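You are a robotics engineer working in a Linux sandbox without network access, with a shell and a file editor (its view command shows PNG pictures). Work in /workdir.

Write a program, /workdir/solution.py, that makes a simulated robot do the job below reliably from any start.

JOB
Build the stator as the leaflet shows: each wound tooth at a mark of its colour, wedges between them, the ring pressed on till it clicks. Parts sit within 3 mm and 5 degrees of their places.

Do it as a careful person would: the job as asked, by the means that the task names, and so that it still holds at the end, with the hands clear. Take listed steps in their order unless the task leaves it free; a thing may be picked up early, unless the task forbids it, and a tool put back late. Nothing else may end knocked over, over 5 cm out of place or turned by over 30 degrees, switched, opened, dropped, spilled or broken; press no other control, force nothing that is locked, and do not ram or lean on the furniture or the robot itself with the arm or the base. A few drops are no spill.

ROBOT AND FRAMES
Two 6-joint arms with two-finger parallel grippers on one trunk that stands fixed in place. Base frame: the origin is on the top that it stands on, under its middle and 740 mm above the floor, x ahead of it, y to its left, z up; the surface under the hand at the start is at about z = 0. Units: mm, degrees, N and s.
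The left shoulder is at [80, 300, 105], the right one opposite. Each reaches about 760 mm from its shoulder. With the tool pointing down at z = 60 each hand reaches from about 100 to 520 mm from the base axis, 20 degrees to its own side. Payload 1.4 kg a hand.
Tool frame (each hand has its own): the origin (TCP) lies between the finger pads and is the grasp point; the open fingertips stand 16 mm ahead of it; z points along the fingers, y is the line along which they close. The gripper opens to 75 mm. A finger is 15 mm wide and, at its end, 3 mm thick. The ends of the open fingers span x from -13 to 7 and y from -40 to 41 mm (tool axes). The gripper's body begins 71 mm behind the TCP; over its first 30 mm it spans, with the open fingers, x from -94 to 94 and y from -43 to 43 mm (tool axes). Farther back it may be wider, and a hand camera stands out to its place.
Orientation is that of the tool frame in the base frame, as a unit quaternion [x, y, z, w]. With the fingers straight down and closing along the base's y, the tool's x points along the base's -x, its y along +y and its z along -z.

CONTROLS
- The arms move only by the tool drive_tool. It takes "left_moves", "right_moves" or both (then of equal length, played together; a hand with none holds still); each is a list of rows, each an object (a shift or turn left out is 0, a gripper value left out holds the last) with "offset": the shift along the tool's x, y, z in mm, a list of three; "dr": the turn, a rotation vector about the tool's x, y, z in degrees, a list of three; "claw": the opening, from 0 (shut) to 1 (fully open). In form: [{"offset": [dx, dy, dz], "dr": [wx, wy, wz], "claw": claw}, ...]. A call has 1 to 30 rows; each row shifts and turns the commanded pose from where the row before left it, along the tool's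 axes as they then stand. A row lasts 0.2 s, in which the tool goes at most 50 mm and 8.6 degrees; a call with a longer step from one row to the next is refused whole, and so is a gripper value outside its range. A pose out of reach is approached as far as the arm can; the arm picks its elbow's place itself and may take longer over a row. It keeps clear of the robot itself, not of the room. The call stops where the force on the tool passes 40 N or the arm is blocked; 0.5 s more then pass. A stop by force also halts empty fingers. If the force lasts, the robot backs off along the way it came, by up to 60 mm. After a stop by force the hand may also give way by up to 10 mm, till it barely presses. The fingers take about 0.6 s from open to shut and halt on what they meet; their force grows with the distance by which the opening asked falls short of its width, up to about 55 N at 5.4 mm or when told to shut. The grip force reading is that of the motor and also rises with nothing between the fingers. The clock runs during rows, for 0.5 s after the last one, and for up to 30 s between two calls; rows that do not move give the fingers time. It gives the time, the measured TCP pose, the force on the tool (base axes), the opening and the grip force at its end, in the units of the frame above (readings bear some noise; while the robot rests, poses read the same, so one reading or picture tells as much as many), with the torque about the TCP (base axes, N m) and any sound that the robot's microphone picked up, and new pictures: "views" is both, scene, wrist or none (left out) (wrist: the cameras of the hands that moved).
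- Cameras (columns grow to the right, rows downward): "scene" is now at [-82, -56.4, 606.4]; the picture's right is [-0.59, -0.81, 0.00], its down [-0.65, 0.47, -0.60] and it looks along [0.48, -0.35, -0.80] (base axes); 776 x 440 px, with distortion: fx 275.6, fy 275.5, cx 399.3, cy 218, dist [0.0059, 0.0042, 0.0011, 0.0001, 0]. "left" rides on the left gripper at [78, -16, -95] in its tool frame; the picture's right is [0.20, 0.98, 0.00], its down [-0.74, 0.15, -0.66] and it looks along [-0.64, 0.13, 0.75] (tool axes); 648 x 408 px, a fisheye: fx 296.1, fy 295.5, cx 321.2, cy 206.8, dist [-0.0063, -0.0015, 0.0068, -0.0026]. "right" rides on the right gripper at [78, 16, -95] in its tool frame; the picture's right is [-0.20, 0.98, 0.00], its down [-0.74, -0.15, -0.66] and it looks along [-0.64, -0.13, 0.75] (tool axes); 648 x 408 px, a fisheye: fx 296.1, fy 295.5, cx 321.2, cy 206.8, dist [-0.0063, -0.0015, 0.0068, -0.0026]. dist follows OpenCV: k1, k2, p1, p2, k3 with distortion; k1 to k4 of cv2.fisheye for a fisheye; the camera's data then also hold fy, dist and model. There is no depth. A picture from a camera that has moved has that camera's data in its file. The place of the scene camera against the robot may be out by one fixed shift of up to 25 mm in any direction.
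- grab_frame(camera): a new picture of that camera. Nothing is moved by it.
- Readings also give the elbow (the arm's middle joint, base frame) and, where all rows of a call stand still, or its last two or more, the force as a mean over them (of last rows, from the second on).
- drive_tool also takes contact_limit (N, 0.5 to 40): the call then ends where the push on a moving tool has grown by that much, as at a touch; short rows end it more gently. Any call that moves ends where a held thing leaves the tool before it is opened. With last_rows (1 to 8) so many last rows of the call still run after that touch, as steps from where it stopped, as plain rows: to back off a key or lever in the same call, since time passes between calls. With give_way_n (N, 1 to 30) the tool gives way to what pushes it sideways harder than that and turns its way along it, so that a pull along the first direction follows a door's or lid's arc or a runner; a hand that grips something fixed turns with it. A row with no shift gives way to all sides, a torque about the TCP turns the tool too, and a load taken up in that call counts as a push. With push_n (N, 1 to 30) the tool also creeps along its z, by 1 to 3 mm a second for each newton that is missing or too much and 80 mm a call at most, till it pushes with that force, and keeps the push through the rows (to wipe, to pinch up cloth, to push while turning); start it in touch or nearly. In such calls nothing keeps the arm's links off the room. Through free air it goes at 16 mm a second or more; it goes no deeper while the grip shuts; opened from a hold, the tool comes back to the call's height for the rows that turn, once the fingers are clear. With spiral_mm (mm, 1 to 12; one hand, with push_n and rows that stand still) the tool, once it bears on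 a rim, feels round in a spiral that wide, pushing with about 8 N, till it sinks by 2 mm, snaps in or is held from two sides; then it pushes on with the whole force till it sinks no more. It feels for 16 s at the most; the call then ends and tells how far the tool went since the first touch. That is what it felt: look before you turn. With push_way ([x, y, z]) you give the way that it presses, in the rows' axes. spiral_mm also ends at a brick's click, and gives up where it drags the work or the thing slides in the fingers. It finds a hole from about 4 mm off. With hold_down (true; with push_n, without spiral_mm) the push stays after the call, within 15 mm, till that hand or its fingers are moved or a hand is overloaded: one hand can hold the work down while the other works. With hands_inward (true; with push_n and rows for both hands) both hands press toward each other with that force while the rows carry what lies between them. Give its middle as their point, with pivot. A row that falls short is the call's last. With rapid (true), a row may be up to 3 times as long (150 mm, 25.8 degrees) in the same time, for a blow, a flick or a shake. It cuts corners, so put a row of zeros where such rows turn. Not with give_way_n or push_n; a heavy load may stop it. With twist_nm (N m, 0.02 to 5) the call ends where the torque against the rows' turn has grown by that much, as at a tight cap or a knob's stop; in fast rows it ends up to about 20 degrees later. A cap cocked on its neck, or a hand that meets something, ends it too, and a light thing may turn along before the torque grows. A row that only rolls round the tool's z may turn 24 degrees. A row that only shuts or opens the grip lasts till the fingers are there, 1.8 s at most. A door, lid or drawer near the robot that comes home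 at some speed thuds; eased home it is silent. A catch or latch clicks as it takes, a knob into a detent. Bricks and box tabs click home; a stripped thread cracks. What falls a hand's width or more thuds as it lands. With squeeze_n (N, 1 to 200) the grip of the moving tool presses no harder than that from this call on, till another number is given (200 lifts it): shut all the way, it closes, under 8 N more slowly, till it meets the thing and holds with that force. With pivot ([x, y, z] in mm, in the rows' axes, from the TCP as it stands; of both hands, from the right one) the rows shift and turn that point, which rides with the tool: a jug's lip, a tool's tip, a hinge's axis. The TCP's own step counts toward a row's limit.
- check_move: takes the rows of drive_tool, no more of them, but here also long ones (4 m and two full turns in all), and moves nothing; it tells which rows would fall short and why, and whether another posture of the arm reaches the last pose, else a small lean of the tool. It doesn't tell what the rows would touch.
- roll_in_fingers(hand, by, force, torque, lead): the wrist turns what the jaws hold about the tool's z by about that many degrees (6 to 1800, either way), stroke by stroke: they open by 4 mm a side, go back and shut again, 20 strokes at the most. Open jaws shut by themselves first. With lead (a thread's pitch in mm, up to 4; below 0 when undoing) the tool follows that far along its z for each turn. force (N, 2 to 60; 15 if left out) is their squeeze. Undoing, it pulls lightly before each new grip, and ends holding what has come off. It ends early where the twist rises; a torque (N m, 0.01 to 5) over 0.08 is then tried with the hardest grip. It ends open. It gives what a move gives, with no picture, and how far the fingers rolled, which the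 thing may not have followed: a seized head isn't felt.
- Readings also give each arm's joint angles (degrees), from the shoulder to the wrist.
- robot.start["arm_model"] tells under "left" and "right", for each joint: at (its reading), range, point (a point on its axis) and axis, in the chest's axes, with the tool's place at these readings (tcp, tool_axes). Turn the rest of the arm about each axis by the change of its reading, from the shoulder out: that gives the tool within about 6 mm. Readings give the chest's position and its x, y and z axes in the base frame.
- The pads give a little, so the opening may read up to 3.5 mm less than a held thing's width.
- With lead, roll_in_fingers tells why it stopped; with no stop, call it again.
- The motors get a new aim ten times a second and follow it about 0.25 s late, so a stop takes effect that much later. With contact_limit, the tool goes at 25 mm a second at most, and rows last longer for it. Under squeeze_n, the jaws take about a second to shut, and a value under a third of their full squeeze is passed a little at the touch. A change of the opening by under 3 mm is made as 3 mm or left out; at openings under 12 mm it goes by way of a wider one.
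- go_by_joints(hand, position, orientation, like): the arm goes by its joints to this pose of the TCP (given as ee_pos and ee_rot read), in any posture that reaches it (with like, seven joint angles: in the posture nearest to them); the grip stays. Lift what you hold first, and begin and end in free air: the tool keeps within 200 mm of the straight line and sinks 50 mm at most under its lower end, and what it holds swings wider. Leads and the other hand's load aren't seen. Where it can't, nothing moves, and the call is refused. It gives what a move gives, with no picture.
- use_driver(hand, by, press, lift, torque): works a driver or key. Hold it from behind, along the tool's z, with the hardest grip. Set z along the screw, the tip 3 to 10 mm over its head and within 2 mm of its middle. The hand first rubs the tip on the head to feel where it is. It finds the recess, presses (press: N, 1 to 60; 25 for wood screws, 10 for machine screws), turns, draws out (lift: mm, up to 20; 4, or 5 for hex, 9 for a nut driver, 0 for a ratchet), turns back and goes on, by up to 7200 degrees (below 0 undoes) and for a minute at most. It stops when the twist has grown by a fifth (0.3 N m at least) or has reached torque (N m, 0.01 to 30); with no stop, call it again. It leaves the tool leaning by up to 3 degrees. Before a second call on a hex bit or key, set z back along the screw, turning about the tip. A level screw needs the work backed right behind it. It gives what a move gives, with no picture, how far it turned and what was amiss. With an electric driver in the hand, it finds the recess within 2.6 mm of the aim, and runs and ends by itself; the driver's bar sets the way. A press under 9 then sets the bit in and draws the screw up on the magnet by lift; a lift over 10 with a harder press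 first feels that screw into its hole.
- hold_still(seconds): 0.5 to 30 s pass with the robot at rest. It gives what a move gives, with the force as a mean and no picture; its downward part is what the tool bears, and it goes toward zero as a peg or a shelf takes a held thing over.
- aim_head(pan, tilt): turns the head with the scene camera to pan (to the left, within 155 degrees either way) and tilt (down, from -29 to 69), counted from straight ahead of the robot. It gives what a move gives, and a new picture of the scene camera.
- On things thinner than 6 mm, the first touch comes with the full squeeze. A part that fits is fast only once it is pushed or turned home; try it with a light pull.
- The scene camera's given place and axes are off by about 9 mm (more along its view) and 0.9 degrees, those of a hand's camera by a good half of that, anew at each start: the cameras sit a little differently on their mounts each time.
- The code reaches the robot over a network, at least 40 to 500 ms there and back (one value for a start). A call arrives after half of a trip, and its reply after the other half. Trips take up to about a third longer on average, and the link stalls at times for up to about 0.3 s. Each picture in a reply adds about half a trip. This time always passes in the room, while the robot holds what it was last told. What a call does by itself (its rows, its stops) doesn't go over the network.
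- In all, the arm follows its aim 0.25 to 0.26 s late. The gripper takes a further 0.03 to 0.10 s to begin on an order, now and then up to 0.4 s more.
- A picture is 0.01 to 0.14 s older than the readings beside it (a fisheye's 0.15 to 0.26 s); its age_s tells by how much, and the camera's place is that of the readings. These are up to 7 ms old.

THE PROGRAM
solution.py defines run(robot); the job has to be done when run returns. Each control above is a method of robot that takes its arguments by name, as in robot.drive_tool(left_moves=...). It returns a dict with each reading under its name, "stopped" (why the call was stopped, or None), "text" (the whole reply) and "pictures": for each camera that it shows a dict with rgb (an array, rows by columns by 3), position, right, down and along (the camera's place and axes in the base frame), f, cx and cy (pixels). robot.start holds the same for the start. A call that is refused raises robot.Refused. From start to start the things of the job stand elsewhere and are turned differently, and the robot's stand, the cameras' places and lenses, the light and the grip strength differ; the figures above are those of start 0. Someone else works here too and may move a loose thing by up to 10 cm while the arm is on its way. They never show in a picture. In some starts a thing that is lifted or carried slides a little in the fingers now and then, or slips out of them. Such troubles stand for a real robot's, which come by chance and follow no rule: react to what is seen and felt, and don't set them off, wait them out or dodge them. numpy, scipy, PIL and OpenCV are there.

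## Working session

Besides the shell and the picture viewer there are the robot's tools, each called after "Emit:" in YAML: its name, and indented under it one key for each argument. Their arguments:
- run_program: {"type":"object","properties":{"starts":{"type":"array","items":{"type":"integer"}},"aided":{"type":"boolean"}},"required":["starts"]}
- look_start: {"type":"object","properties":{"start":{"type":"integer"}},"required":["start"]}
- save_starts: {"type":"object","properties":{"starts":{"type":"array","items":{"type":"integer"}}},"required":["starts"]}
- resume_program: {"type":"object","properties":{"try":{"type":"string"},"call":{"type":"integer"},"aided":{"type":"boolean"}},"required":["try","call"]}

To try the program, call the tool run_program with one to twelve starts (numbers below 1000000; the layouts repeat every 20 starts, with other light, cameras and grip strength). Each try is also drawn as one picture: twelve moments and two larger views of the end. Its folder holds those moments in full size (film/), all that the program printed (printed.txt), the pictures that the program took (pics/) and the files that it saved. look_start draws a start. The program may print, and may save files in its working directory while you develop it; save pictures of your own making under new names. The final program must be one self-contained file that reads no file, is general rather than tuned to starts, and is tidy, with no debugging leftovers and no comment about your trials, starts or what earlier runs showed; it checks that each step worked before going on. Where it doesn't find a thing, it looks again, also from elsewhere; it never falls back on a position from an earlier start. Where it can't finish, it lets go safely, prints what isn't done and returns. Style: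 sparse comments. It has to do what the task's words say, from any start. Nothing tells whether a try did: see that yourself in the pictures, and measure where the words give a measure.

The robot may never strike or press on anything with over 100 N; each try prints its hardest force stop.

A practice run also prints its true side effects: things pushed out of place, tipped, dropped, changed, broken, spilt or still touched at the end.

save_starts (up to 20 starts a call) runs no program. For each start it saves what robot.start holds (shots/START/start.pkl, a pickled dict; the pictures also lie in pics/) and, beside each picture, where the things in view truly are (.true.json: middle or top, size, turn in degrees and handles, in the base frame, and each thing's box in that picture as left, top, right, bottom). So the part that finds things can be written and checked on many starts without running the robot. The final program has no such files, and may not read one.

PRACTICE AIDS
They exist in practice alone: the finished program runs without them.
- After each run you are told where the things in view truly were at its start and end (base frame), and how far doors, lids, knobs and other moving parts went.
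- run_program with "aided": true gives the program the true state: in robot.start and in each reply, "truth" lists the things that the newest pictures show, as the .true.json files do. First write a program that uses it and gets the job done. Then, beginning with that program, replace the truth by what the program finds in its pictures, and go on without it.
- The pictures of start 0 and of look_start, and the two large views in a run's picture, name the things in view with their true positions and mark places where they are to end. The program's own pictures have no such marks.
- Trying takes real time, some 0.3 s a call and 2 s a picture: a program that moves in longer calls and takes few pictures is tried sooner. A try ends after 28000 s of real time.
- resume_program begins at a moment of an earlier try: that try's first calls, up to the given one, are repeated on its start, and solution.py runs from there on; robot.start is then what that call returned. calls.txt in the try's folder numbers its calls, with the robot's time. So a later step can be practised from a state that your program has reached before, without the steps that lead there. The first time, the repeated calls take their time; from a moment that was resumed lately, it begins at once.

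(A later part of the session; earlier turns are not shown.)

Emit:
run_program:
  starts: [1006,1007,1008,1011,1012,1013,1015,1019,1005,1009,1001,1014]

```text
start 1006: the program ran to its end; ended at 978 s after 611 calls; force stops 0; side effects: none; picture: runs/060_start1006/film.png
truly, at the start (base frame, mm): red wound tooth middle [460.0, 77.0, 34.0], turned 168.0 degrees; yellow wound tooth middle [248.0, 325.0, 34.0], turned -16.0 degrees; blue wound tooth middle [432.0, 192.0, 34.0], turned -5.0 degrees; red wound tooth middle [232.0, 241.0, 34.0], turned -46.0 degrees; yellow wound tooth middle [349.0, 305.0, 34.0], turned 17.0 degrees; blue wound tooth middle [437.0, 267.0, 34.0], turned -26.0 degrees; red wound tooth middle [251.0, 84.0, 34.0], turned -28.0 degrees; yellow wound tooth middle [306.0, 240.0, 34.0], turned -153.0 degrees; blue wound tooth middle [393.0, 98.0, 34.0], turned -35.0 degrees; cream spacer wedge middle [151.0, -180.0, 45.0], turned -78.0 degrees; cream spacer wedge middle [162.0, -231.0, 45.0], turned -78.0 degrees; cream spacer wedge middle [173.0, -282.0, 45.0], turned -78.0 degrees; cream spacer wedge middle [191.0, -172.0, 45.0], turned -78.0 degrees; cream spacer wedge middle [201.0, -223.0, 45.0], turned -78.0 degrees; cream spacer wedge middle [212.0, -274.0, 45.0], turned -78.0 degrees; cream spacer wedge middle [230.0, -164.0, 45.0], turned -78.0 degrees
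truly, at the end (base frame, mm): red wound tooth middle [384.0, -9.0, 42.0], turned 59.0 degrees; yellow wound tooth middle [410.0, -81.0, 42.0], turned -20.0 degrees; blue wound tooth middle [410.0, -40.0, 42.0], turned 22.0 degrees; red wound tooth middle [296.0, -60.0, 42.0], turned -179.0 degrees; yellow wound tooth middle [345.0, -2.0, 42.0], turned 100.0 degrees; blue wound tooth middle [345.0, -118.0, 42.0], turned -101.0 degrees; red wound tooth middle [384.0, -111.0, 42.0], turned -60.0 degrees; yellow wound tooth middle [310.0, -97.0, 42.0], turned -140.0 degrees; blue wound tooth middle [310.0, -23.0, 42.0], turned 139.0 degrees; cream spacer wedge middle [301.0, -40.0, 47.0], turned 159.0 degrees; cream spacer wedge middle [399.0, -97.0, 47.0], turned -41.0 degrees; cream spacer wedge middle [327.0, -11.0, 47.0], turned 120.0 degrees; cream spacer wedge middle [302.0, -79.0, 47.0], turned -160.0 degrees; cream spacer wedge middle [365.0, -116.0, 47.0], turned -80.0 degrees; cream spacer wedge middle [365.0, -3.0, 47.0], turned 80.0 degrees; cream spacer wedge middle [400.0, -24.0, 47.0], turned 42.0 degrees

start 1007: the program ran to its end; ended at 826 s after 585 calls; force stops 0; side effects: none; picture: runs/060_start1007/film.png
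truly, at the start (base frame, mm): red wound tooth middle [273.0, 352.0, 34.0], turned -117.0 degrees; yellow wound tooth middle [192.0, 467.0, 34.0], turned 0.0 degrees; blue wound tooth middle [422.0, 486.0, 34.0], turned -9.0 degrees; red wound tooth middle [214.0, 531.0, 34.0], turned -13.0 degrees; yellow wound tooth middle [351.0, 626.0, 34.0], turned -4.0 degrees; blue wound tooth middle [478.0, 612.0, 34.0], turned -9.0 degrees; red wound tooth middle [151.0, 405.0, 34.0], turned 22.0 degrees; yellow wound tooth middle [319.0, 502.0, 34.0], turned 6.0 degrees; blue wound tooth middle [325.0, 428.0, 34.0], turned 24.0 degrees; cream spacer wedge middle [97.0, 43.0, 45.0], turned -58.0 degrees; cream spacer wedge middle [125.0, -2.0, 45.0], turned -58.0 degrees; cream spacer wedge middle [152.0, -46.0, 45.0], turned -58.0 degrees; cream spacer wedge middle [131.0, 64.0, 45.0], turned -58.0 degrees; cream spacer wedge middle [159.0, 20.0, 45.0], turned -58.0 degrees; cream spacer wedge middle [186.0, -24.0, 45.0], turned -58.0 degrees; cream spacer wedge middle [165.0, 85.0, 45.0], turned -58.0 degrees
truly, at the end (base frame, mm): red wound tooth middle [296.0, 240.0, 42.0], turned 180.0 degrees; yellow wound tooth middle [410.0, 220.0, 42.0], turned -20.0 degrees; blue wound tooth middle [345.0, 182.0, 42.0], turned -100.0 degrees; red wound tooth middle [384.0, 189.0, 42.0], turned -59.0 degrees; yellow wound tooth middle [310.0, 203.0, 42.0], turned -140.0 degrees; blue wound tooth middle [410.0, 261.0, 42.0], turned 18.0 degrees; red wound tooth middle [384.0, 291.0, 42.0], turned 60.0 degrees; yellow wound tooth middle [345.0, 298.0, 42.0], turned 100.0 degrees; blue wound tooth middle [311.0, 277.0, 42.0], turned 140.0 degrees; cream spacer wedge middle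 [365.0, 297.0, 47.0], turned 80.0 degrees; cream spacer wedge middle [302.0, 221.0, 47.0], turned -160.0 degrees; cream spacer wedge middle [398.0, 203.0, 47.0], turned -41.0 degrees; cream spacer wedge middle [326.0, 290.0, 47.0], turned 120.0 degrees; cream spacer wedge middle [326.0, 190.0, 47.0], turned -120.0 degrees; cream spacer wedge middle [413.0, 241.0, 47.0], turned -1.0 degrees; cream spacer wedge middle [301.0, 260.0, 47.0], turned 160.0 degrees

start 1008: the program ran to its end; ended at 1150 s after 747 calls; force stops 0; side effects: none; picture: runs/060_start1008/film.png
truly, at the start (base frame, mm): red wound tooth middle [305.0, 256.0, 34.0], turned -23.0 degrees; blue wound tooth middle [419.0, 291.0, 34.0], turned 5.0 degrees; red wound tooth middle [266.0, 443.0, 34.0], turned 23.0 degrees; yellow wound tooth middle [348.0, 475.0, 34.0], turned -10.0 degrees; blue wound tooth middle [412.0, 407.0, 34.0], turned 24.0 degrees; red wound tooth middle [177.0, 216.0, 34.0], turned 38.0 degrees; yellow wound tooth middle [268.0, 368.0, 34.0], turned 8.0 degrees; blue wound tooth middle [329.0, 347.0, 34.0], turned -11.0 degrees; cream spacer wedge middle [103.0, 36.0, 45.0], turned -83.0 degrees; cream spacer wedge middle [109.0, -16.0, 45.0], turned -83.0 degrees; cream spacer wedge middle [115.0, -68.0, 45.0], turned -83.0 degrees; cream spacer wedge middle [142.0, 40.0, 45.0], turned -83.0 degrees; cream spacer wedge middle [148.0, -11.0, 45.0], turned -83.0 degrees; cream spacer wedge middle [154.0, -63.0, 45.0], turned -83.0 degrees; cream spacer wedge middle [182.0, 45.0, 45.0], turned -83.0 degrees; cream spacer wedge middle [188.0, -7.0, 45.0], turned -83.0 degrees
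truly, at the end (base frame, mm): red wound tooth middle [297.0, 140.0, 42.0], turned 179.0 degrees; yellow wound tooth middle [345.0, 198.0, 42.0], turned 100.0 degrees; blue wound tooth middle [311.0, 177.0, 42.0], turned 140.0 degrees; red wound tooth middle [384.0, 89.0, 42.0], turned -59.0 degrees; yellow wound tooth middle [310.0, 102.0, 42.0], turned -140.0 degrees; blue wound tooth middle [410.0, 160.0, 42.0], turned 18.0 degrees; red wound tooth middle [384.0, 191.0, 42.0], turned 60.0 degrees; yellow wound tooth middle [410.0, 120.0, 42.0], turned -19.0 degrees; blue wound tooth middle [345.0, 82.0, 42.0], turned -100.0 degrees; cream spacer wedge middle [365.0, 198.0, 47.0], turned 80.0 degrees; cream spacer wedge middle [302.0, 120.0, 47.0], turned -160.0 degrees; cream spacer wedge middle [365.0, 83.0, 47.0], turned -80.0 degrees; cream spacer wedge middle [327.0, 189.0, 47.0], turned 120.0 degrees; cream spacer wedge middle [412.0, 140.0, 47.0], turned 0.0 degrees; cream spacer wedge middle [399.0, 178.0, 47.0], turned 39.0 degrees; cream spacer wedge middle [326.0, 91.0, 47.0], turned -120.0 degrees

start 1011: the program ran to its end; ended at 1122 s after 716 calls; force stops 0; side effects: none; picture: runs/060_start1011/film.png
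truly, at the start (base frame, mm): red wound tooth middle [323.0, 163.0, 34.0], turned -33.0 degrees; yellow wound tooth middle [225.0, 395.0, 34.0], turned 19.0 degrees; blue wound tooth middle [419.0, 315.0, 34.0], turned 4.0 degrees; red wound tooth middle [164.0, 283.0, 34.0], turned 5.0 degrees; yellow wound tooth middle [281.0, 328.0, 34.0], turned -13.0 degrees; blue wound tooth middle [402.0, 433.0, 34.0], turned -11.0 degrees; red wound tooth middle [222.0, 205.0, 34.0], turned 26.0 degrees; yellow wound tooth middle [409.0, 250.0, 34.0], turned -140.0 degrees; blue wound tooth middle [403.0, 156.0, 34.0], turned 13.0 degrees; cream spacer wedge middle [146.0, -76.0, 45.0], turned -54.0 degrees; cream spacer wedge middle [176.0, -118.0, 45.0], turned -54.0 degrees; cream spacer wedge middle [207.0, -160.0, 45.0], turned -54.0 degrees; cream spacer wedge middle [178.0, -53.0, 45.0], turned -54.0 degrees; cream spacer wedge middle [208.0, -95.0, 45.0], turned -54.0 degrees; cream spacer wedge middle [239.0, -137.0, 45.0], turned -54.0 degrees; cream spacer wedge middle [210.0, -29.0, 45.0], turned -54.0 degrees
truly, at the end (base frame, mm): red wound tooth middle [296.0, 40.0, 42.0], turned -180.0 degrees; yellow wound tooth middle [410.0, 19.0, 42.0], turned -20.0 degrees; blue wound tooth middle [410.0, 61.0, 42.0], turned 20.0 degrees; red wound tooth middle [384.0, -10.0, 42.0], turned -60.0 degrees; yellow wound tooth middle [344.0, 98.0, 42.0], turned 98.0 degrees; blue wound tooth middle [345.0, -18.0, 42.0], turned -100.0 degrees; red wound tooth middle [383.0, 91.0, 42.0], turned 57.0 degrees; yellow wound tooth middle [310.0, 2.0, 42.0], turned -140.0 degrees; blue wound tooth middle [310.0, 77.0, 42.0], turned 139.0 degrees; cream spacer wedge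 middle [326.0, 90.0, 47.0], turned 119.0 degrees; cream spacer wedge middle [300.0, 20.0, 47.0], turned -160.0 degrees; cream spacer wedge middle [326.0, -10.0, 47.0], turned -119.0 degrees; cream spacer wedge middle [301.0, 59.0, 47.0], turned 160.0 degrees; cream spacer wedge middle [398.0, 77.0, 47.0], turned 40.0 degrees; cream spacer wedge middle [365.0, -16.0, 47.0], turned -80.0 degrees; cream spacer wedge middle [364.0, 97.0, 47.0], turned 78.0 degrees

start 1012: the program ran to its end; ended at 978 s after 691 calls; force stops 0; side effects: none; picture: runs/060_start1012/film.png
truly, at the start (base frame, mm): red wound tooth middle [405.0, 362.0, 34.0], turned 13.0 degrees; yellow wound tooth middle [131.0, 481.0, 34.0], turned 6.0 degrees; blue wound tooth middle [393.0, 495.0, 34.0], turned 7.0 degrees; red wound tooth middle [197.0, 477.0, 34.0], turned 13.0 degrees; yellow wound tooth middle [206.0, 569.0, 34.0], turned -13.0 degrees; blue wound tooth middle [392.0, 568.0, 34.0], turned 2.0 degrees; red wound tooth middle [212.0, 406.0, 34.0], turned 31.0 degrees; yellow wound tooth middle [320.0, 532.0, 34.0], turned -20.0 degrees; blue wound tooth middle [280.0, 442.0, 34.0], turned -35.0 degrees; cream spacer wedge middle [88.0, 87.0, 45.0], turned -72.0 degrees; cream spacer wedge middle [104.0, 38.0, 45.0], turned -72.0 degrees; cream spacer wedge middle [120.0, -12.0, 45.0], turned -72.0 degrees; cream spacer wedge middle [126.0, 99.0, 45.0], turned -72.0 degrees; cream spacer wedge middle [142.0, 50.0, 45.0], turned -72.0 degrees; cream spacer wedge middle [158.0, 0.0, 45.0], turned -72.0 degrees; cream spacer wedge middle [164.0, 112.0, 45.0], turned -72.0 degrees
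truly, at the end (base frame, mm): red wound tooth middle [385.0, 189.0, 42.0], turned -60.0 degrees; yellow wound tooth middle [411.0, 220.0, 42.0], turned -20.0 degrees; blue wound tooth middle [310.0, 278.0, 42.0], turned 140.0 degrees; red wound tooth middle [297.0, 240.0, 42.0], turned -179.0 degrees; yellow wound tooth middle [310.0, 203.0, 42.0], turned -137.0 degrees; blue wound tooth middle [410.0, 260.0, 42.0], turned 20.0 degrees; red wound tooth middle [384.0, 291.0, 42.0], turned 60.0 degrees; yellow wound tooth middle [345.0, 298.0, 42.0], turned 100.0 degrees; blue wound tooth middle [344.0, 182.0, 42.0], turned -96.0 degrees; cream spacer wedge middle [327.0, 289.0, 47.0], turned 120.0 degrees; cream spacer wedge middle [325.0, 190.0, 47.0], turned -117.0 degrees; cream spacer wedge middle [365.0, 297.0, 47.0], turned 80.0 degrees; cream spacer wedge middle [301.0, 260.0, 47.0], turned 160.0 degrees; cream spacer wedge middle [413.0, 240.0, 47.0], turned 1.0 degrees; cream spacer wedge middle [400.0, 203.0, 47.0], turned -41.0 degrees; cream spacer wedge middle [300.0, 221.0, 47.0], turned -159.0 degrees

start 1013: the program ran to its end; ended at 1072 s after 804 calls; force stops 0; side effects: none; picture: runs/060_start1013/film.png
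truly, at the start (base frame, mm): red wound tooth middle [422.0, 185.0, 34.0], turned 1.0 degrees; yellow wound tooth middle [171.0, 310.0, 34.0], turned -21.0 degrees; blue wound tooth middle [421.0, 299.0, 34.0], turned -5.0 degrees; red wound tooth middle [246.0, 335.0, 34.0], turned 6.0 degrees; yellow wound tooth middle [341.0, 367.0, 34.0], turned -3.0 degrees; blue wound tooth middle [430.0, 401.0, 34.0], turned -5.0 degrees; red wound tooth middle [265.0, 241.0, 34.0], turned 145.0 degrees; yellow wound tooth middle [196.0, 218.0, 34.0], turned -16.0 degrees; blue wound tooth middle [365.0, 197.0, 34.0], turned 91.0 degrees; cream spacer wedge middle [187.0, -12.0, 45.0], turned -129.0 degrees; cream spacer wedge middle [154.0, -52.0, 45.0], turned -129.0 degrees; cream spacer wedge middle [121.0, -92.0, 45.0], turned -129.0 degrees; cream spacer wedge middle [218.0, -37.0, 45.0], turned -129.0 degrees; cream spacer wedge middle [185.0, -77.0, 45.0], turned -129.0 degrees; cream spacer wedge middle [152.0, -118.0, 45.0], turned -129.0 degrees; cream spacer wedge middle [249.0, -62.0, 45.0], turned -129.0 degrees
truly, at the end (base frame, mm): red wound tooth middle [384.0, 91.0, 42.0], turned 60.0 degrees; yellow wound tooth middle [310.0, 2.0, 42.0], turned -140.0 degrees; blue wound tooth middle [345.0, -18.0, 42.0], turned -99.0 degrees; red wound tooth middle [296.0, 41.0, 42.0], turned -179.0 degrees; yellow wound tooth middle [345.0, 98.0, 42.0], turned 101.0 degrees; blue wound tooth middle [311.0, 78.0, 42.0], turned 140.0 degrees; red wound tooth middle [384.0, -11.0, 42.0], turned -60.0 degrees; yellow wound tooth middle [410.0, 20.0, 42.0], turned -20.0 degrees; blue wound tooth middle [410.0, 61.0, 42.0], turned 18.0 degrees; cream spacer wedge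 middle [302.0, 60.0, 47.0], turned 161.0 degrees; cream spacer wedge middle [399.0, 3.0, 47.0], turned -40.0 degrees; cream spacer wedge middle [413.0, 40.0, 47.0], turned 2.0 degrees; cream spacer wedge middle [301.0, 20.0, 47.0], turned -160.0 degrees; cream spacer wedge middle [327.0, 89.0, 47.0], turned 120.0 degrees; cream spacer wedge middle [365.0, 97.0, 47.0], turned 80.0 degrees; cream spacer wedge middle [400.0, 78.0, 47.0], turned 39.0 degrees

start 1015: the program ran to its end; ended at 1378 s after 833 calls; force stops 0; side effects: none; picture: runs/060_start1015/film.png
truly, at the start (base frame, mm): red wound tooth middle [415.0, 327.0, 34.0], turned 1.0 degrees; yellow wound tooth middle [335.0, 545.0, 34.0], turned -161.0 degrees; blue wound tooth middle [407.0, 383.0, 34.0], turned -7.0 degrees; red wound tooth middle [274.0, 420.0, 34.0], turned 17.0 degrees; yellow wound tooth middle [350.0, 482.0, 34.0], turned -11.0 degrees; blue wound tooth middle [414.0, 464.0, 34.0], turned 3.0 degrees; red wound tooth middle [266.0, 350.0, 34.0], turned 44.0 degrees; yellow wound tooth middle [336.0, 410.0, 34.0], turned 3.0 degrees; blue wound tooth middle [253.0, 220.0, 34.0], turned -20.0 degrees; cream spacer wedge middle [192.0, -61.0, 45.0], turned -109.0 degrees; cream spacer wedge middle [175.0, -110.0, 45.0], turned -109.0 degrees; cream spacer wedge middle [158.0, -160.0, 45.0], turned -109.0 degrees; cream spacer wedge middle [230.0, -74.0, 45.0], turned -109.0 degrees; cream spacer wedge middle [213.0, -123.0, 45.0], turned -109.0 degrees; cream spacer wedge middle [196.0, -173.0, 45.0], turned -109.0 degrees; cream spacer wedge middle [268.0, -87.0, 45.0], turned -109.0 degrees
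truly, at the end (base frame, mm): red wound tooth middle [384.0, 89.0, 42.0], turned -59.0 degrees; yellow wound tooth middle [410.0, 119.0, 42.0], turned -16.0 degrees; blue wound tooth middle [410.0, 160.0, 42.0], turned 21.0 degrees; red wound tooth middle [296.0, 140.0, 42.0], turned 180.0 degrees; yellow wound tooth middle [310.0, 102.0, 42.0], turned -141.0 degrees; blue wound tooth middle [345.0, 82.0, 42.0], turned -100.0 degrees; red wound tooth middle [383.0, 191.0, 42.0], turned 56.0 degrees; yellow wound tooth middle [344.0, 198.0, 42.0], turned 98.0 degrees; blue wound tooth middle [310.0, 177.0, 42.0], turned 139.0 degrees; cream spacer wedge middle [301.0, 160.0, 47.0], turned 159.0 degrees; cream spacer wedge middle [399.0, 177.0, 47.0], turned 40.0 degrees; cream spacer wedge middle [365.0, 83.0, 47.0], turned -79.0 degrees; cream spacer wedge middle [301.0, 119.0, 47.0], turned -161.0 degrees; cream spacer wedge middle [399.0, 102.0, 47.0], turned -39.0 degrees; cream spacer wedge middle [326.0, 89.0, 47.0], turned -120.0 degrees; cream spacer wedge middle [364.0, 197.0, 47.0], turned 78.0 degrees

start 1019: the program ran to its end; ended at 1204 s after 773 calls; force stops 0; side effects: none; picture: runs/060_start1019/film.png
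truly, at the start (base frame, mm): red wound tooth middle [311.0, 64.0, 34.0], turned 14.0 degrees; yellow wound tooth middle [167.0, 198.0, 34.0], turned 6.0 degrees; blue wound tooth middle [465.0, 227.0, 34.0], turned 38.0 degrees; red wound tooth middle [246.0, 216.0, 34.0], turned 15.0 degrees; yellow wound tooth middle [393.0, 218.0, 34.0], turned 2.0 degrees; blue wound tooth middle [439.0, 302.0, 34.0], turned 146.0 degrees; red wound tooth middle [133.0, 37.0, 34.0], turned -9.0 degrees; yellow wound tooth middle [426.0, 132.0, 34.0], turned -46.0 degrees; blue wound tooth middle [391.0, 66.0, 34.0], turned -15.0 degrees; cream spacer wedge middle [163.0, -181.0, 45.0], turned -74.0 degrees; cream spacer wedge middle [177.0, -231.0, 45.0], turned -74.0 degrees; cream spacer wedge middle [192.0, -280.0, 45.0], turned -74.0 degrees; cream spacer wedge middle [201.0, -169.0, 45.0], turned -74.0 degrees; cream spacer wedge middle [216.0, -219.0, 45.0], turned -74.0 degrees; cream spacer wedge middle [230.0, -269.0, 45.0], turned -74.0 degrees; cream spacer wedge middle [239.0, -158.0, 45.0], turned -74.0 degrees
truly, at the end (base frame, mm): red wound tooth middle [385.0, -9.0, 42.0], turned 60.0 degrees; yellow wound tooth middle [344.0, -2.0, 42.0], turned 99.0 degrees; blue wound tooth middle [345.0, -118.0, 42.0], turned -99.0 degrees; red wound tooth middle [296.0, -59.0, 42.0], turned -178.0 degrees; yellow wound tooth middle [410.0, -81.0, 42.0], turned -19.0 degrees; blue wound tooth middle [410.0, -39.0, 42.0], turned 20.0 degrees; red wound tooth middle [384.0, -111.0, 42.0], turned -60.0 degrees; yellow wound tooth middle [311.0, -97.0, 42.0], turned -140.0 degrees; blue wound tooth middle [310.0, -22.0, 42.0], turned 140.0 degrees; cream spacer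 wedge middle [300.0, -80.0, 47.0], turned -159.0 degrees; cream spacer wedge middle [365.0, -4.0, 47.0], turned 80.0 degrees; cream spacer wedge middle [300.0, -39.0, 47.0], turned 160.0 degrees; cream spacer wedge middle [326.0, -110.0, 47.0], turned -120.0 degrees; cream spacer wedge middle [399.0, -97.0, 47.0], turned -39.0 degrees; cream spacer wedge middle [400.0, -22.0, 47.0], turned 41.0 degrees; cream spacer wedge middle [326.0, -11.0, 47.0], turned 120.0 degrees

start 1005: the program ran to its end; ended at 998 s after 687 calls; force stops 0; side effects: none; picture: runs/060_start1005/film.png
truly, at the start (base frame, mm): red wound tooth middle [410.0, -19.0, 34.0], turned 72.0 degrees; yellow wound tooth middle [91.0, 18.0, 34.0], turned 36.0 degrees; blue wound tooth middle [360.0, 28.0, 34.0], turned 14.0 degrees; red wound tooth middle [125.0, -112.0, 34.0], turned 68.0 degrees; yellow wound tooth middle [179.0, 55.0, 34.0], turned 34.0 degrees; blue wound tooth middle [177.0, 134.0, 34.0], turned 46.0 degrees; red wound tooth middle [231.0, -108.0, 34.0], turned 64.0 degrees; yellow wound tooth middle [250.0, 31.0, 34.0], turned -136.0 degrees; blue wound tooth middle [303.0, -177.0, 34.0], turned 56.0 degrees; cream spacer wedge middle [364.0, -463.0, 45.0], turned -11.0 degrees; cream spacer wedge middle [415.0, -473.0, 45.0], turned -11.0 degrees; cream spacer wedge middle [466.0, -483.0, 45.0], turned -11.0 degrees; cream spacer wedge middle [372.0, -424.0, 45.0], turned -11.0 degrees; cream spacer wedge middle [423.0, -434.0, 45.0], turned -11.0 degrees; cream spacer wedge middle [474.0, -444.0, 45.0], turned -11.0 degrees; cream spacer wedge middle [380.0, -384.0, 45.0], turned -11.0 degrees
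truly, at the end (base frame, mm): red wound tooth middle [419.0, -88.0, 42.0], turned 105.0 degrees; yellow wound tooth middle [430.0, -204.0, 42.0], turned -94.0 degrees; blue wound tooth middle [468.0, -194.0, 42.0], turned -55.0 degrees; red wound tooth middle [491.0, -161.0, 42.0], turned -14.0 degrees; yellow wound tooth middle [488.0, -121.0, 42.0], turned 28.0 degrees; blue wound tooth middle [377.0, -150.0, 42.0], turned -175.0 degrees; red wound tooth middle [393.0, -186.0, 42.0], turned -135.0 degrees; yellow wound tooth middle [387.0, -111.0, 42.0], turned 147.0 degrees; blue wound tooth middle [459.0, -91.0, 42.0], turned 62.0 degrees; cream spacer wedge middle [379.0, -129.0, 47.0], turned 167.0 degrees; cream spacer wedge middle [450.0, -202.0, 47.0], turned -74.0 degrees; cream spacer wedge middle [472.0, -107.0, 48.0], turned 44.0 degrees; cream spacer wedge middle [383.0, -169.0, 47.0], turned -155.0 degrees; cream spacer wedge middle [439.0, -87.0, 52.0], turned 85.0 degrees; cream spacer wedge middle [402.0, -97.0, 47.0], turned 125.0 degrees; cream spacer wedge middle [411.0, -196.0, 47.0], turned -115.0 degrees

start 1009: the program ran to its end; ended at 1056 s after 1916 calls; force stops 0; side effects: none; picture: runs/060_start1009/film.png
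truly, at the start (base frame, mm): red wound tooth middle [464.0, 248.0, 34.0], turned -18.0 degrees; yellow wound tooth middle [166.0, 438.0, 34.0], turned 47.0 degrees; blue wound tooth middle [410.0, 405.0, 34.0], turned 13.0 degrees; yellow wound tooth middle [329.0, 519.0, 34.0], turned 8.0 degrees; blue wound tooth middle [450.0, 487.0, 34.0], turned -9.0 degrees; red wound tooth middle [261.0, 314.0, 34.0], turned -23.0 degrees; yellow wound tooth middle [293.0, 417.0, 34.0], turned -68.0 degrees; blue wound tooth middle [447.0, 345.0, 34.0], turned 12.0 degrees; cream spacer wedge middle [189.0, -37.0, 45.0], turned -116.0 degrees; cream spacer wedge middle [167.0, -84.0, 45.0], turned -116.0 degrees; cream spacer wedge middle [144.0, -131.0, 45.0], turned -116.0 degrees; cream spacer wedge middle [225.0, -54.0, 45.0], turned -116.0 degrees; cream spacer wedge middle [203.0, -101.0, 45.0], turned -116.0 degrees; cream spacer wedge middle [181.0, -148.0, 45.0], turned -116.0 degrees; cream spacer wedge middle [261.0, -72.0, 45.0], turned -116.0 degrees; cream spacer wedge middle [239.0, -119.0, 45.0], turned -116.0 degrees
truly, at the end (base frame, mm): red wound tooth middle [384.0, 191.0, 42.0], turned 61.0 degrees; yellow wound tooth middle [345.0, 198.0, 42.0], turned 100.0 degrees; blue wound tooth middle [410.0, 160.0, 42.0], turned 20.0 degrees; red wound tooth middle [384.0, 89.0, 42.0], turned -60.0 degrees; yellow wound tooth middle [310.0, 102.0, 42.0], turned -140.0 degrees; blue wound tooth middle [345.0, 82.0, 42.0], turned -100.0 degrees; red wound tooth middle [296.0, 140.0, 42.0], turned 180.0 degrees; yellow wound tooth middle [410.0, 120.0, 42.0], turned -20.0 degrees; blue wound tooth middle [310.0, 177.0, 42.0], turned 139.0 degrees; cream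 spacer wedge middle [301.0, 160.0, 47.0], turned 159.0 degrees; cream spacer wedge middle [364.0, 84.0, 47.0], turned -80.0 degrees; cream spacer wedge middle [398.0, 103.0, 47.0], turned -40.0 degrees; cream spacer wedge middle [302.0, 121.0, 47.0], turned -160.0 degrees; cream spacer wedge middle [365.0, 197.0, 47.0], turned 81.0 degrees; cream spacer wedge middle [412.0, 140.0, 47.0], turned 1.0 degrees; cream spacer wedge middle [326.0, 91.0, 47.0], turned -120.0 degrees

start 1001: the program ran to its end; ended at 941 s after 741 calls; force stops 0; side effects: none; picture: runs/060_start1001/film.png
truly, at the start (base frame, mm): red wound tooth middle [414.0, 222.0, 34.0], turned 6.0 degrees; yellow wound tooth middle [170.0, 260.0, 34.0], turned -17.0 degrees; blue wound tooth middle [426.0, 302.0, 34.0], turned -77.0 degrees; red wound tooth middle [250.0, 330.0, 34.0], turned -7.0 degrees; yellow wound tooth middle [214.0, 399.0, 34.0], turned 91.0 degrees; blue wound tooth middle [304.0, 424.0, 34.0], turned 15.0 degrees; red wound tooth middle [225.0, 148.0, 34.0], turned -35.0 degrees; yellow wound tooth middle [331.0, 306.0, 34.0], turned 4.0 degrees; blue wound tooth middle [309.0, 246.0, 34.0], turned -16.0 degrees; cream spacer wedge middle [210.0, -119.0, 45.0], turned -84.0 degrees; cream spacer wedge middle [215.0, -171.0, 45.0], turned -84.0 degrees; cream spacer wedge middle [220.0, -223.0, 45.0], turned -84.0 degrees; cream spacer wedge middle [250.0, -115.0, 45.0], turned -84.0 degrees; cream spacer wedge middle [255.0, -167.0, 45.0], turned -84.0 degrees; cream spacer wedge middle [260.0, -219.0, 45.0], turned -84.0 degrees; cream spacer wedge middle [289.0, -111.0, 45.0], turned -84.0 degrees
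truly, at the end (base frame, mm): red wound tooth middle [384.0, -11.0, 42.0], turned -60.0 degrees; yellow wound tooth middle [410.0, 19.0, 42.0], turned -19.0 degrees; blue wound tooth middle [345.0, -18.0, 42.0], turned -100.0 degrees; red wound tooth middle [297.0, 41.0, 42.0], turned -178.0 degrees; yellow wound tooth middle [345.0, 97.0, 42.0], turned 100.0 degrees; blue wound tooth middle [310.0, 78.0, 42.0], turned 140.0 degrees; red wound tooth middle [384.0, 91.0, 42.0], turned 59.0 degrees; yellow wound tooth middle [310.0, 2.0, 42.0], turned -139.0 degrees; blue wound tooth middle [410.0, 61.0, 42.0], turned 20.0 degrees; cream spacer wedge middle [327.0, 89.0, 47.0], turned 120.0 degrees; cream spacer wedge middle [412.0, 40.0, 47.0], turned 1.0 degrees; cream spacer wedge middle [300.0, 61.0, 47.0], turned 160.0 degrees; cream spacer wedge middle [365.0, 97.0, 47.0], turned 79.0 degrees; cream spacer wedge middle [400.0, 2.0, 47.0], turned -40.0 degrees; cream spacer wedge middle [365.0, -16.0, 47.0], turned -80.0 degrees; cream spacer wedge middle [398.0, 77.0, 47.0], turned 40.0 degrees

start 1014: the program ran to its end; ended at 902 s after 562 calls; force stops 0; side effects: none; picture: runs/060_start1014/film.png
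truly, at the start (base frame, mm): red wound tooth middle [397.0, 10.0, 34.0], turned 67.0 degrees; yellow wound tooth middle [53.0, -94.0, 34.0], turned 49.0 degrees; blue wound tooth middle [297.0, 82.0, 34.0], turned 38.0 degrees; red wound tooth middle [222.0, -188.0, 34.0], turned 93.0 degrees; yellow wound tooth middle [186.0, -30.0, 34.0], turned 26.0 degrees; blue wound tooth middle [192.0, 95.0, 34.0], turned 69.0 degrees; red wound tooth middle [312.0, -116.0, 34.0], turned -169.0 degrees; yellow wound tooth middle [243.0, 37.0, 34.0], turned 1.0 degrees; blue wound tooth middle [259.0, -57.0, 34.0], turned 64.0 degrees; cream spacer wedge middle [354.0, -360.0, 45.0], turned -18.0 degrees; cream spacer wedge middle [404.0, -375.0, 45.0], turned -18.0 degrees; cream spacer wedge middle [453.0, -391.0, 45.0], turned -18.0 degrees; cream spacer wedge middle [366.0, -322.0, 45.0], turned -18.0 degrees; cream spacer wedge middle [416.0, -337.0, 45.0], turned -18.0 degrees; cream spacer wedge middle [465.0, -353.0, 45.0], turned -18.0 degrees; cream spacer wedge middle [378.0, -284.0, 45.0], turned -18.0 degrees
truly, at the end (base frame, mm): red wound tooth middle [419.0, -89.0, 42.0], turned 105.0 degrees; yellow wound tooth middle [387.0, -111.0, 42.0], turned 145.0 degrees; blue wound tooth middle [376.0, -150.0, 42.0], turned -175.0 degrees; red wound tooth middle [492.0, -161.0, 42.0], turned -15.0 degrees; yellow wound tooth middle [488.0, -121.0, 42.0], turned 25.0 degrees; blue wound tooth middle [468.0, -194.0, 42.0], turned -52.0 degrees; red wound tooth middle [394.0, -186.0, 42.0], turned -134.0 degrees; yellow wound tooth middle [429.0, -203.0, 42.0], turned -94.0 degrees; blue wound tooth middle [460.0, -92.0, 42.0], turned 65.0 degrees; cream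 spacer wedge middle [383.0, -169.0, 47.0], turned -154.0 degrees; cream spacer wedge middle [491.0, -140.0, 47.0], turned 5.0 degrees; cream spacer wedge middle [449.0, -202.0, 47.0], turned -74.0 degrees; cream spacer wedge middle [379.0, -130.0, 47.0], turned 165.0 degrees; cream spacer wedge middle [481.0, -179.0, 47.0], turned -32.0 degrees; cream spacer wedge middle [402.0, -97.0, 47.0], turned 125.0 degrees; cream spacer wedge middle [477.0, -104.0, 47.0], turned 46.0 degrees
```

```bash
cd /workdir; ls; ls runs | tail -30; ls runs/060_start1005; cat runs/060_start1005/printed.txt | head -30
```

```text
a.png
dev
pics
runs
shots
solution.py
src
start0
058_start300
058_start301
058_start302
058_start303
058_start304
058_start305
058_start309
058_start310
058_start314
058_start316
058_start317
058_start318
059_start325
059_start326
059_start328
059_start332
059_start335
059_start337
060_start1001
060_start1005
060_start1006
060_start1007
060_start1008
060_start1009
060_start1011
060_start1012
060_start1013
060_start1014
060_start1015
060_start1019
calls.txt
film
film.png
pics
printed.txt
solution.py
```

View /workdir/runs/060_start1005/film.png

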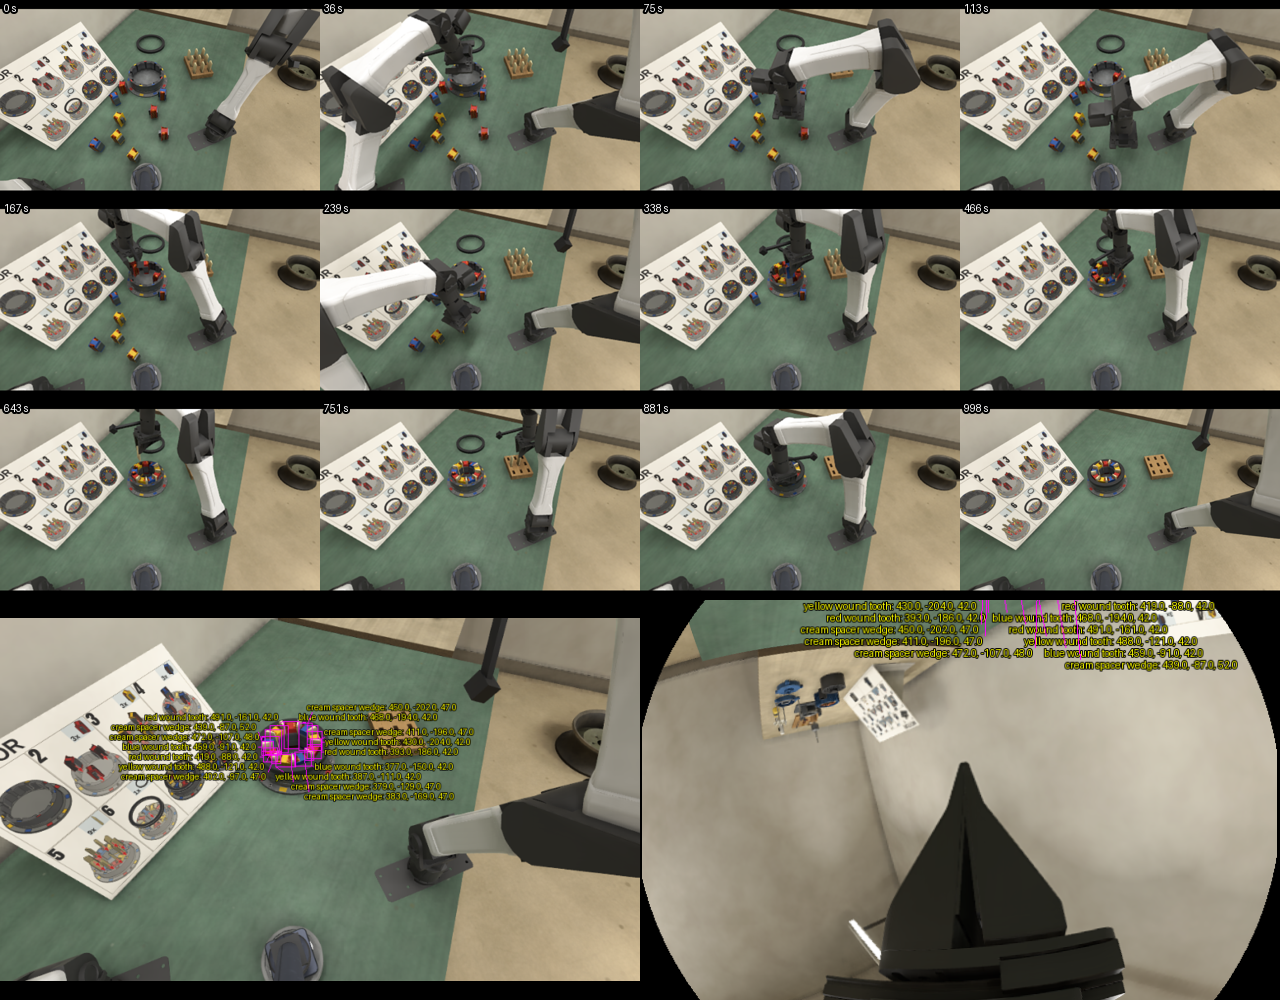

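```bash
cd /workdir; wc -l runs/060_*/calls.txt; ls runs/060_start1005/pics | wc -l; ls runs/060_start1005/film; head -c 1500 runs/060_start1005/calls.txt; wc -c runs/060_*/printed.txt
```

```text
   741 runs/060_start1001/calls.txt
   687 runs/060_start1005/calls.txt
   611 runs/060_start1006/calls.txt
   585 runs/060_start1007/calls.txt
   747 runs/060_start1008/calls.txt
  1916 runs/060_start1009/calls.txt
   716 runs/060_start1011/calls.txt
   691 runs/060_start1012/calls.txt
   804 runs/060_start1013/calls.txt
   562 runs/060_start1014/calls.txt
   833 runs/060_start1015/calls.txt
   773 runs/060_start1019/calls.txt
  9666 total
266
00_0s.png
01_36s.png
02_75s.png
03_113s.png
04_167s.png
05_239s.png
06_338s.png
07_466s.png
08_643s.png
09_751s.png
10_881s.png
11_998s.png
1 1.2 s drive_tool
2 1.4 s grab_frame
3 2.6 s drive_tool
4 2.8 s grab_frame
5 4.0 s drive_tool
6 4.1 s grab_frame
7 7.9 s drive_tool
8 9.1 s drive_tool
9 9.3 s grab_frame
10 10.5 s drive_tool
11 10.7 s grab_frame
12 11.9 s drive_tool
13 12.1 s grab_frame
14 16.7 s drive_tool
15 16.8 s grab_frame
16 20.5 s drive_tool
17 20.7 s grab_frame
18 23.6 s drive_tool
19 23.8 s grab_frame
20 26.7 s drive_tool
21 26.9 s grab_frame
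22 31.0 s drive_tool
23 35.9 s drive_tool
24 36.0 s grab_frame
25 39.1 s drive_tool
26 39.2 s grab_frame
27 42.2 s drive_tool
28 42.4 s grab_frame
29 47.1 s drive_tool
30 47.2 s grab_frame
31 55.7 s check_move
32 60.8 s drive_tool
33 61.0 s grab_frame
34 69.7 s drive_tool
35 70.0 s grab_frame
36 74.7 s drive_tool
37 76.0 s drive_tool
38 77.6 s drive_tool
39 79.3 s drive_tool
40 80.3 s drive_tool
41 86.2 s drive_tool
42 86.4 s grab_frame
43 89.0 s drive_tool
44 90.1 s drive_tool
45 91.0 s drive_tool
46 91.9 s drive_tool
47 92.2 s grab_frame
48 96.1 s drive_tool
49 97.5 s drive_tool
50 98.5 s drive_tool
51 98.7 s grab_frame
52 100.8 s check_move
53 106.9 s drive_tool
54 107.1 s grab_frame
55 109.3 s check_move
56 110.2 s drive_tool
57 111.7 s drive_tool
58 113.3 s drive_tool
59 115.0 s drive_tool
60 118.1 s drive_tool
61 118.3 s grab_frame
62 119.5 s drive_tool
63 121.0 s drive_tool
64 122.1 s drive_tool
65 123.1 s drive_tool
66 124.0 s drive_tool
67 124.9 s drive_tool
68 125.7 s drive_tool
69 126.7 s drive_tool
70 126.8 s grab_frame
71 129.5 s drive_tool
72 130.0 runs/060_start1001/printed.txt
0 runs/060_start1005/printed.txt
0 runs/060_start1006/printed.txt
0 runs/060_start1007/printed.txt
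0 runs/060_start1008/printed.txt
0 runs/060_start1009/printed.txt
0 runs/060_start1011/printed.txt
0 runs/060_start1012/printed.txt
0 runs/060_start1013/printed.txt
0 runs/060_start1014/printed.txt
0 runs/060_start1015/printed.txt
0 runs/060_start1019/printed.txt
0 total
```

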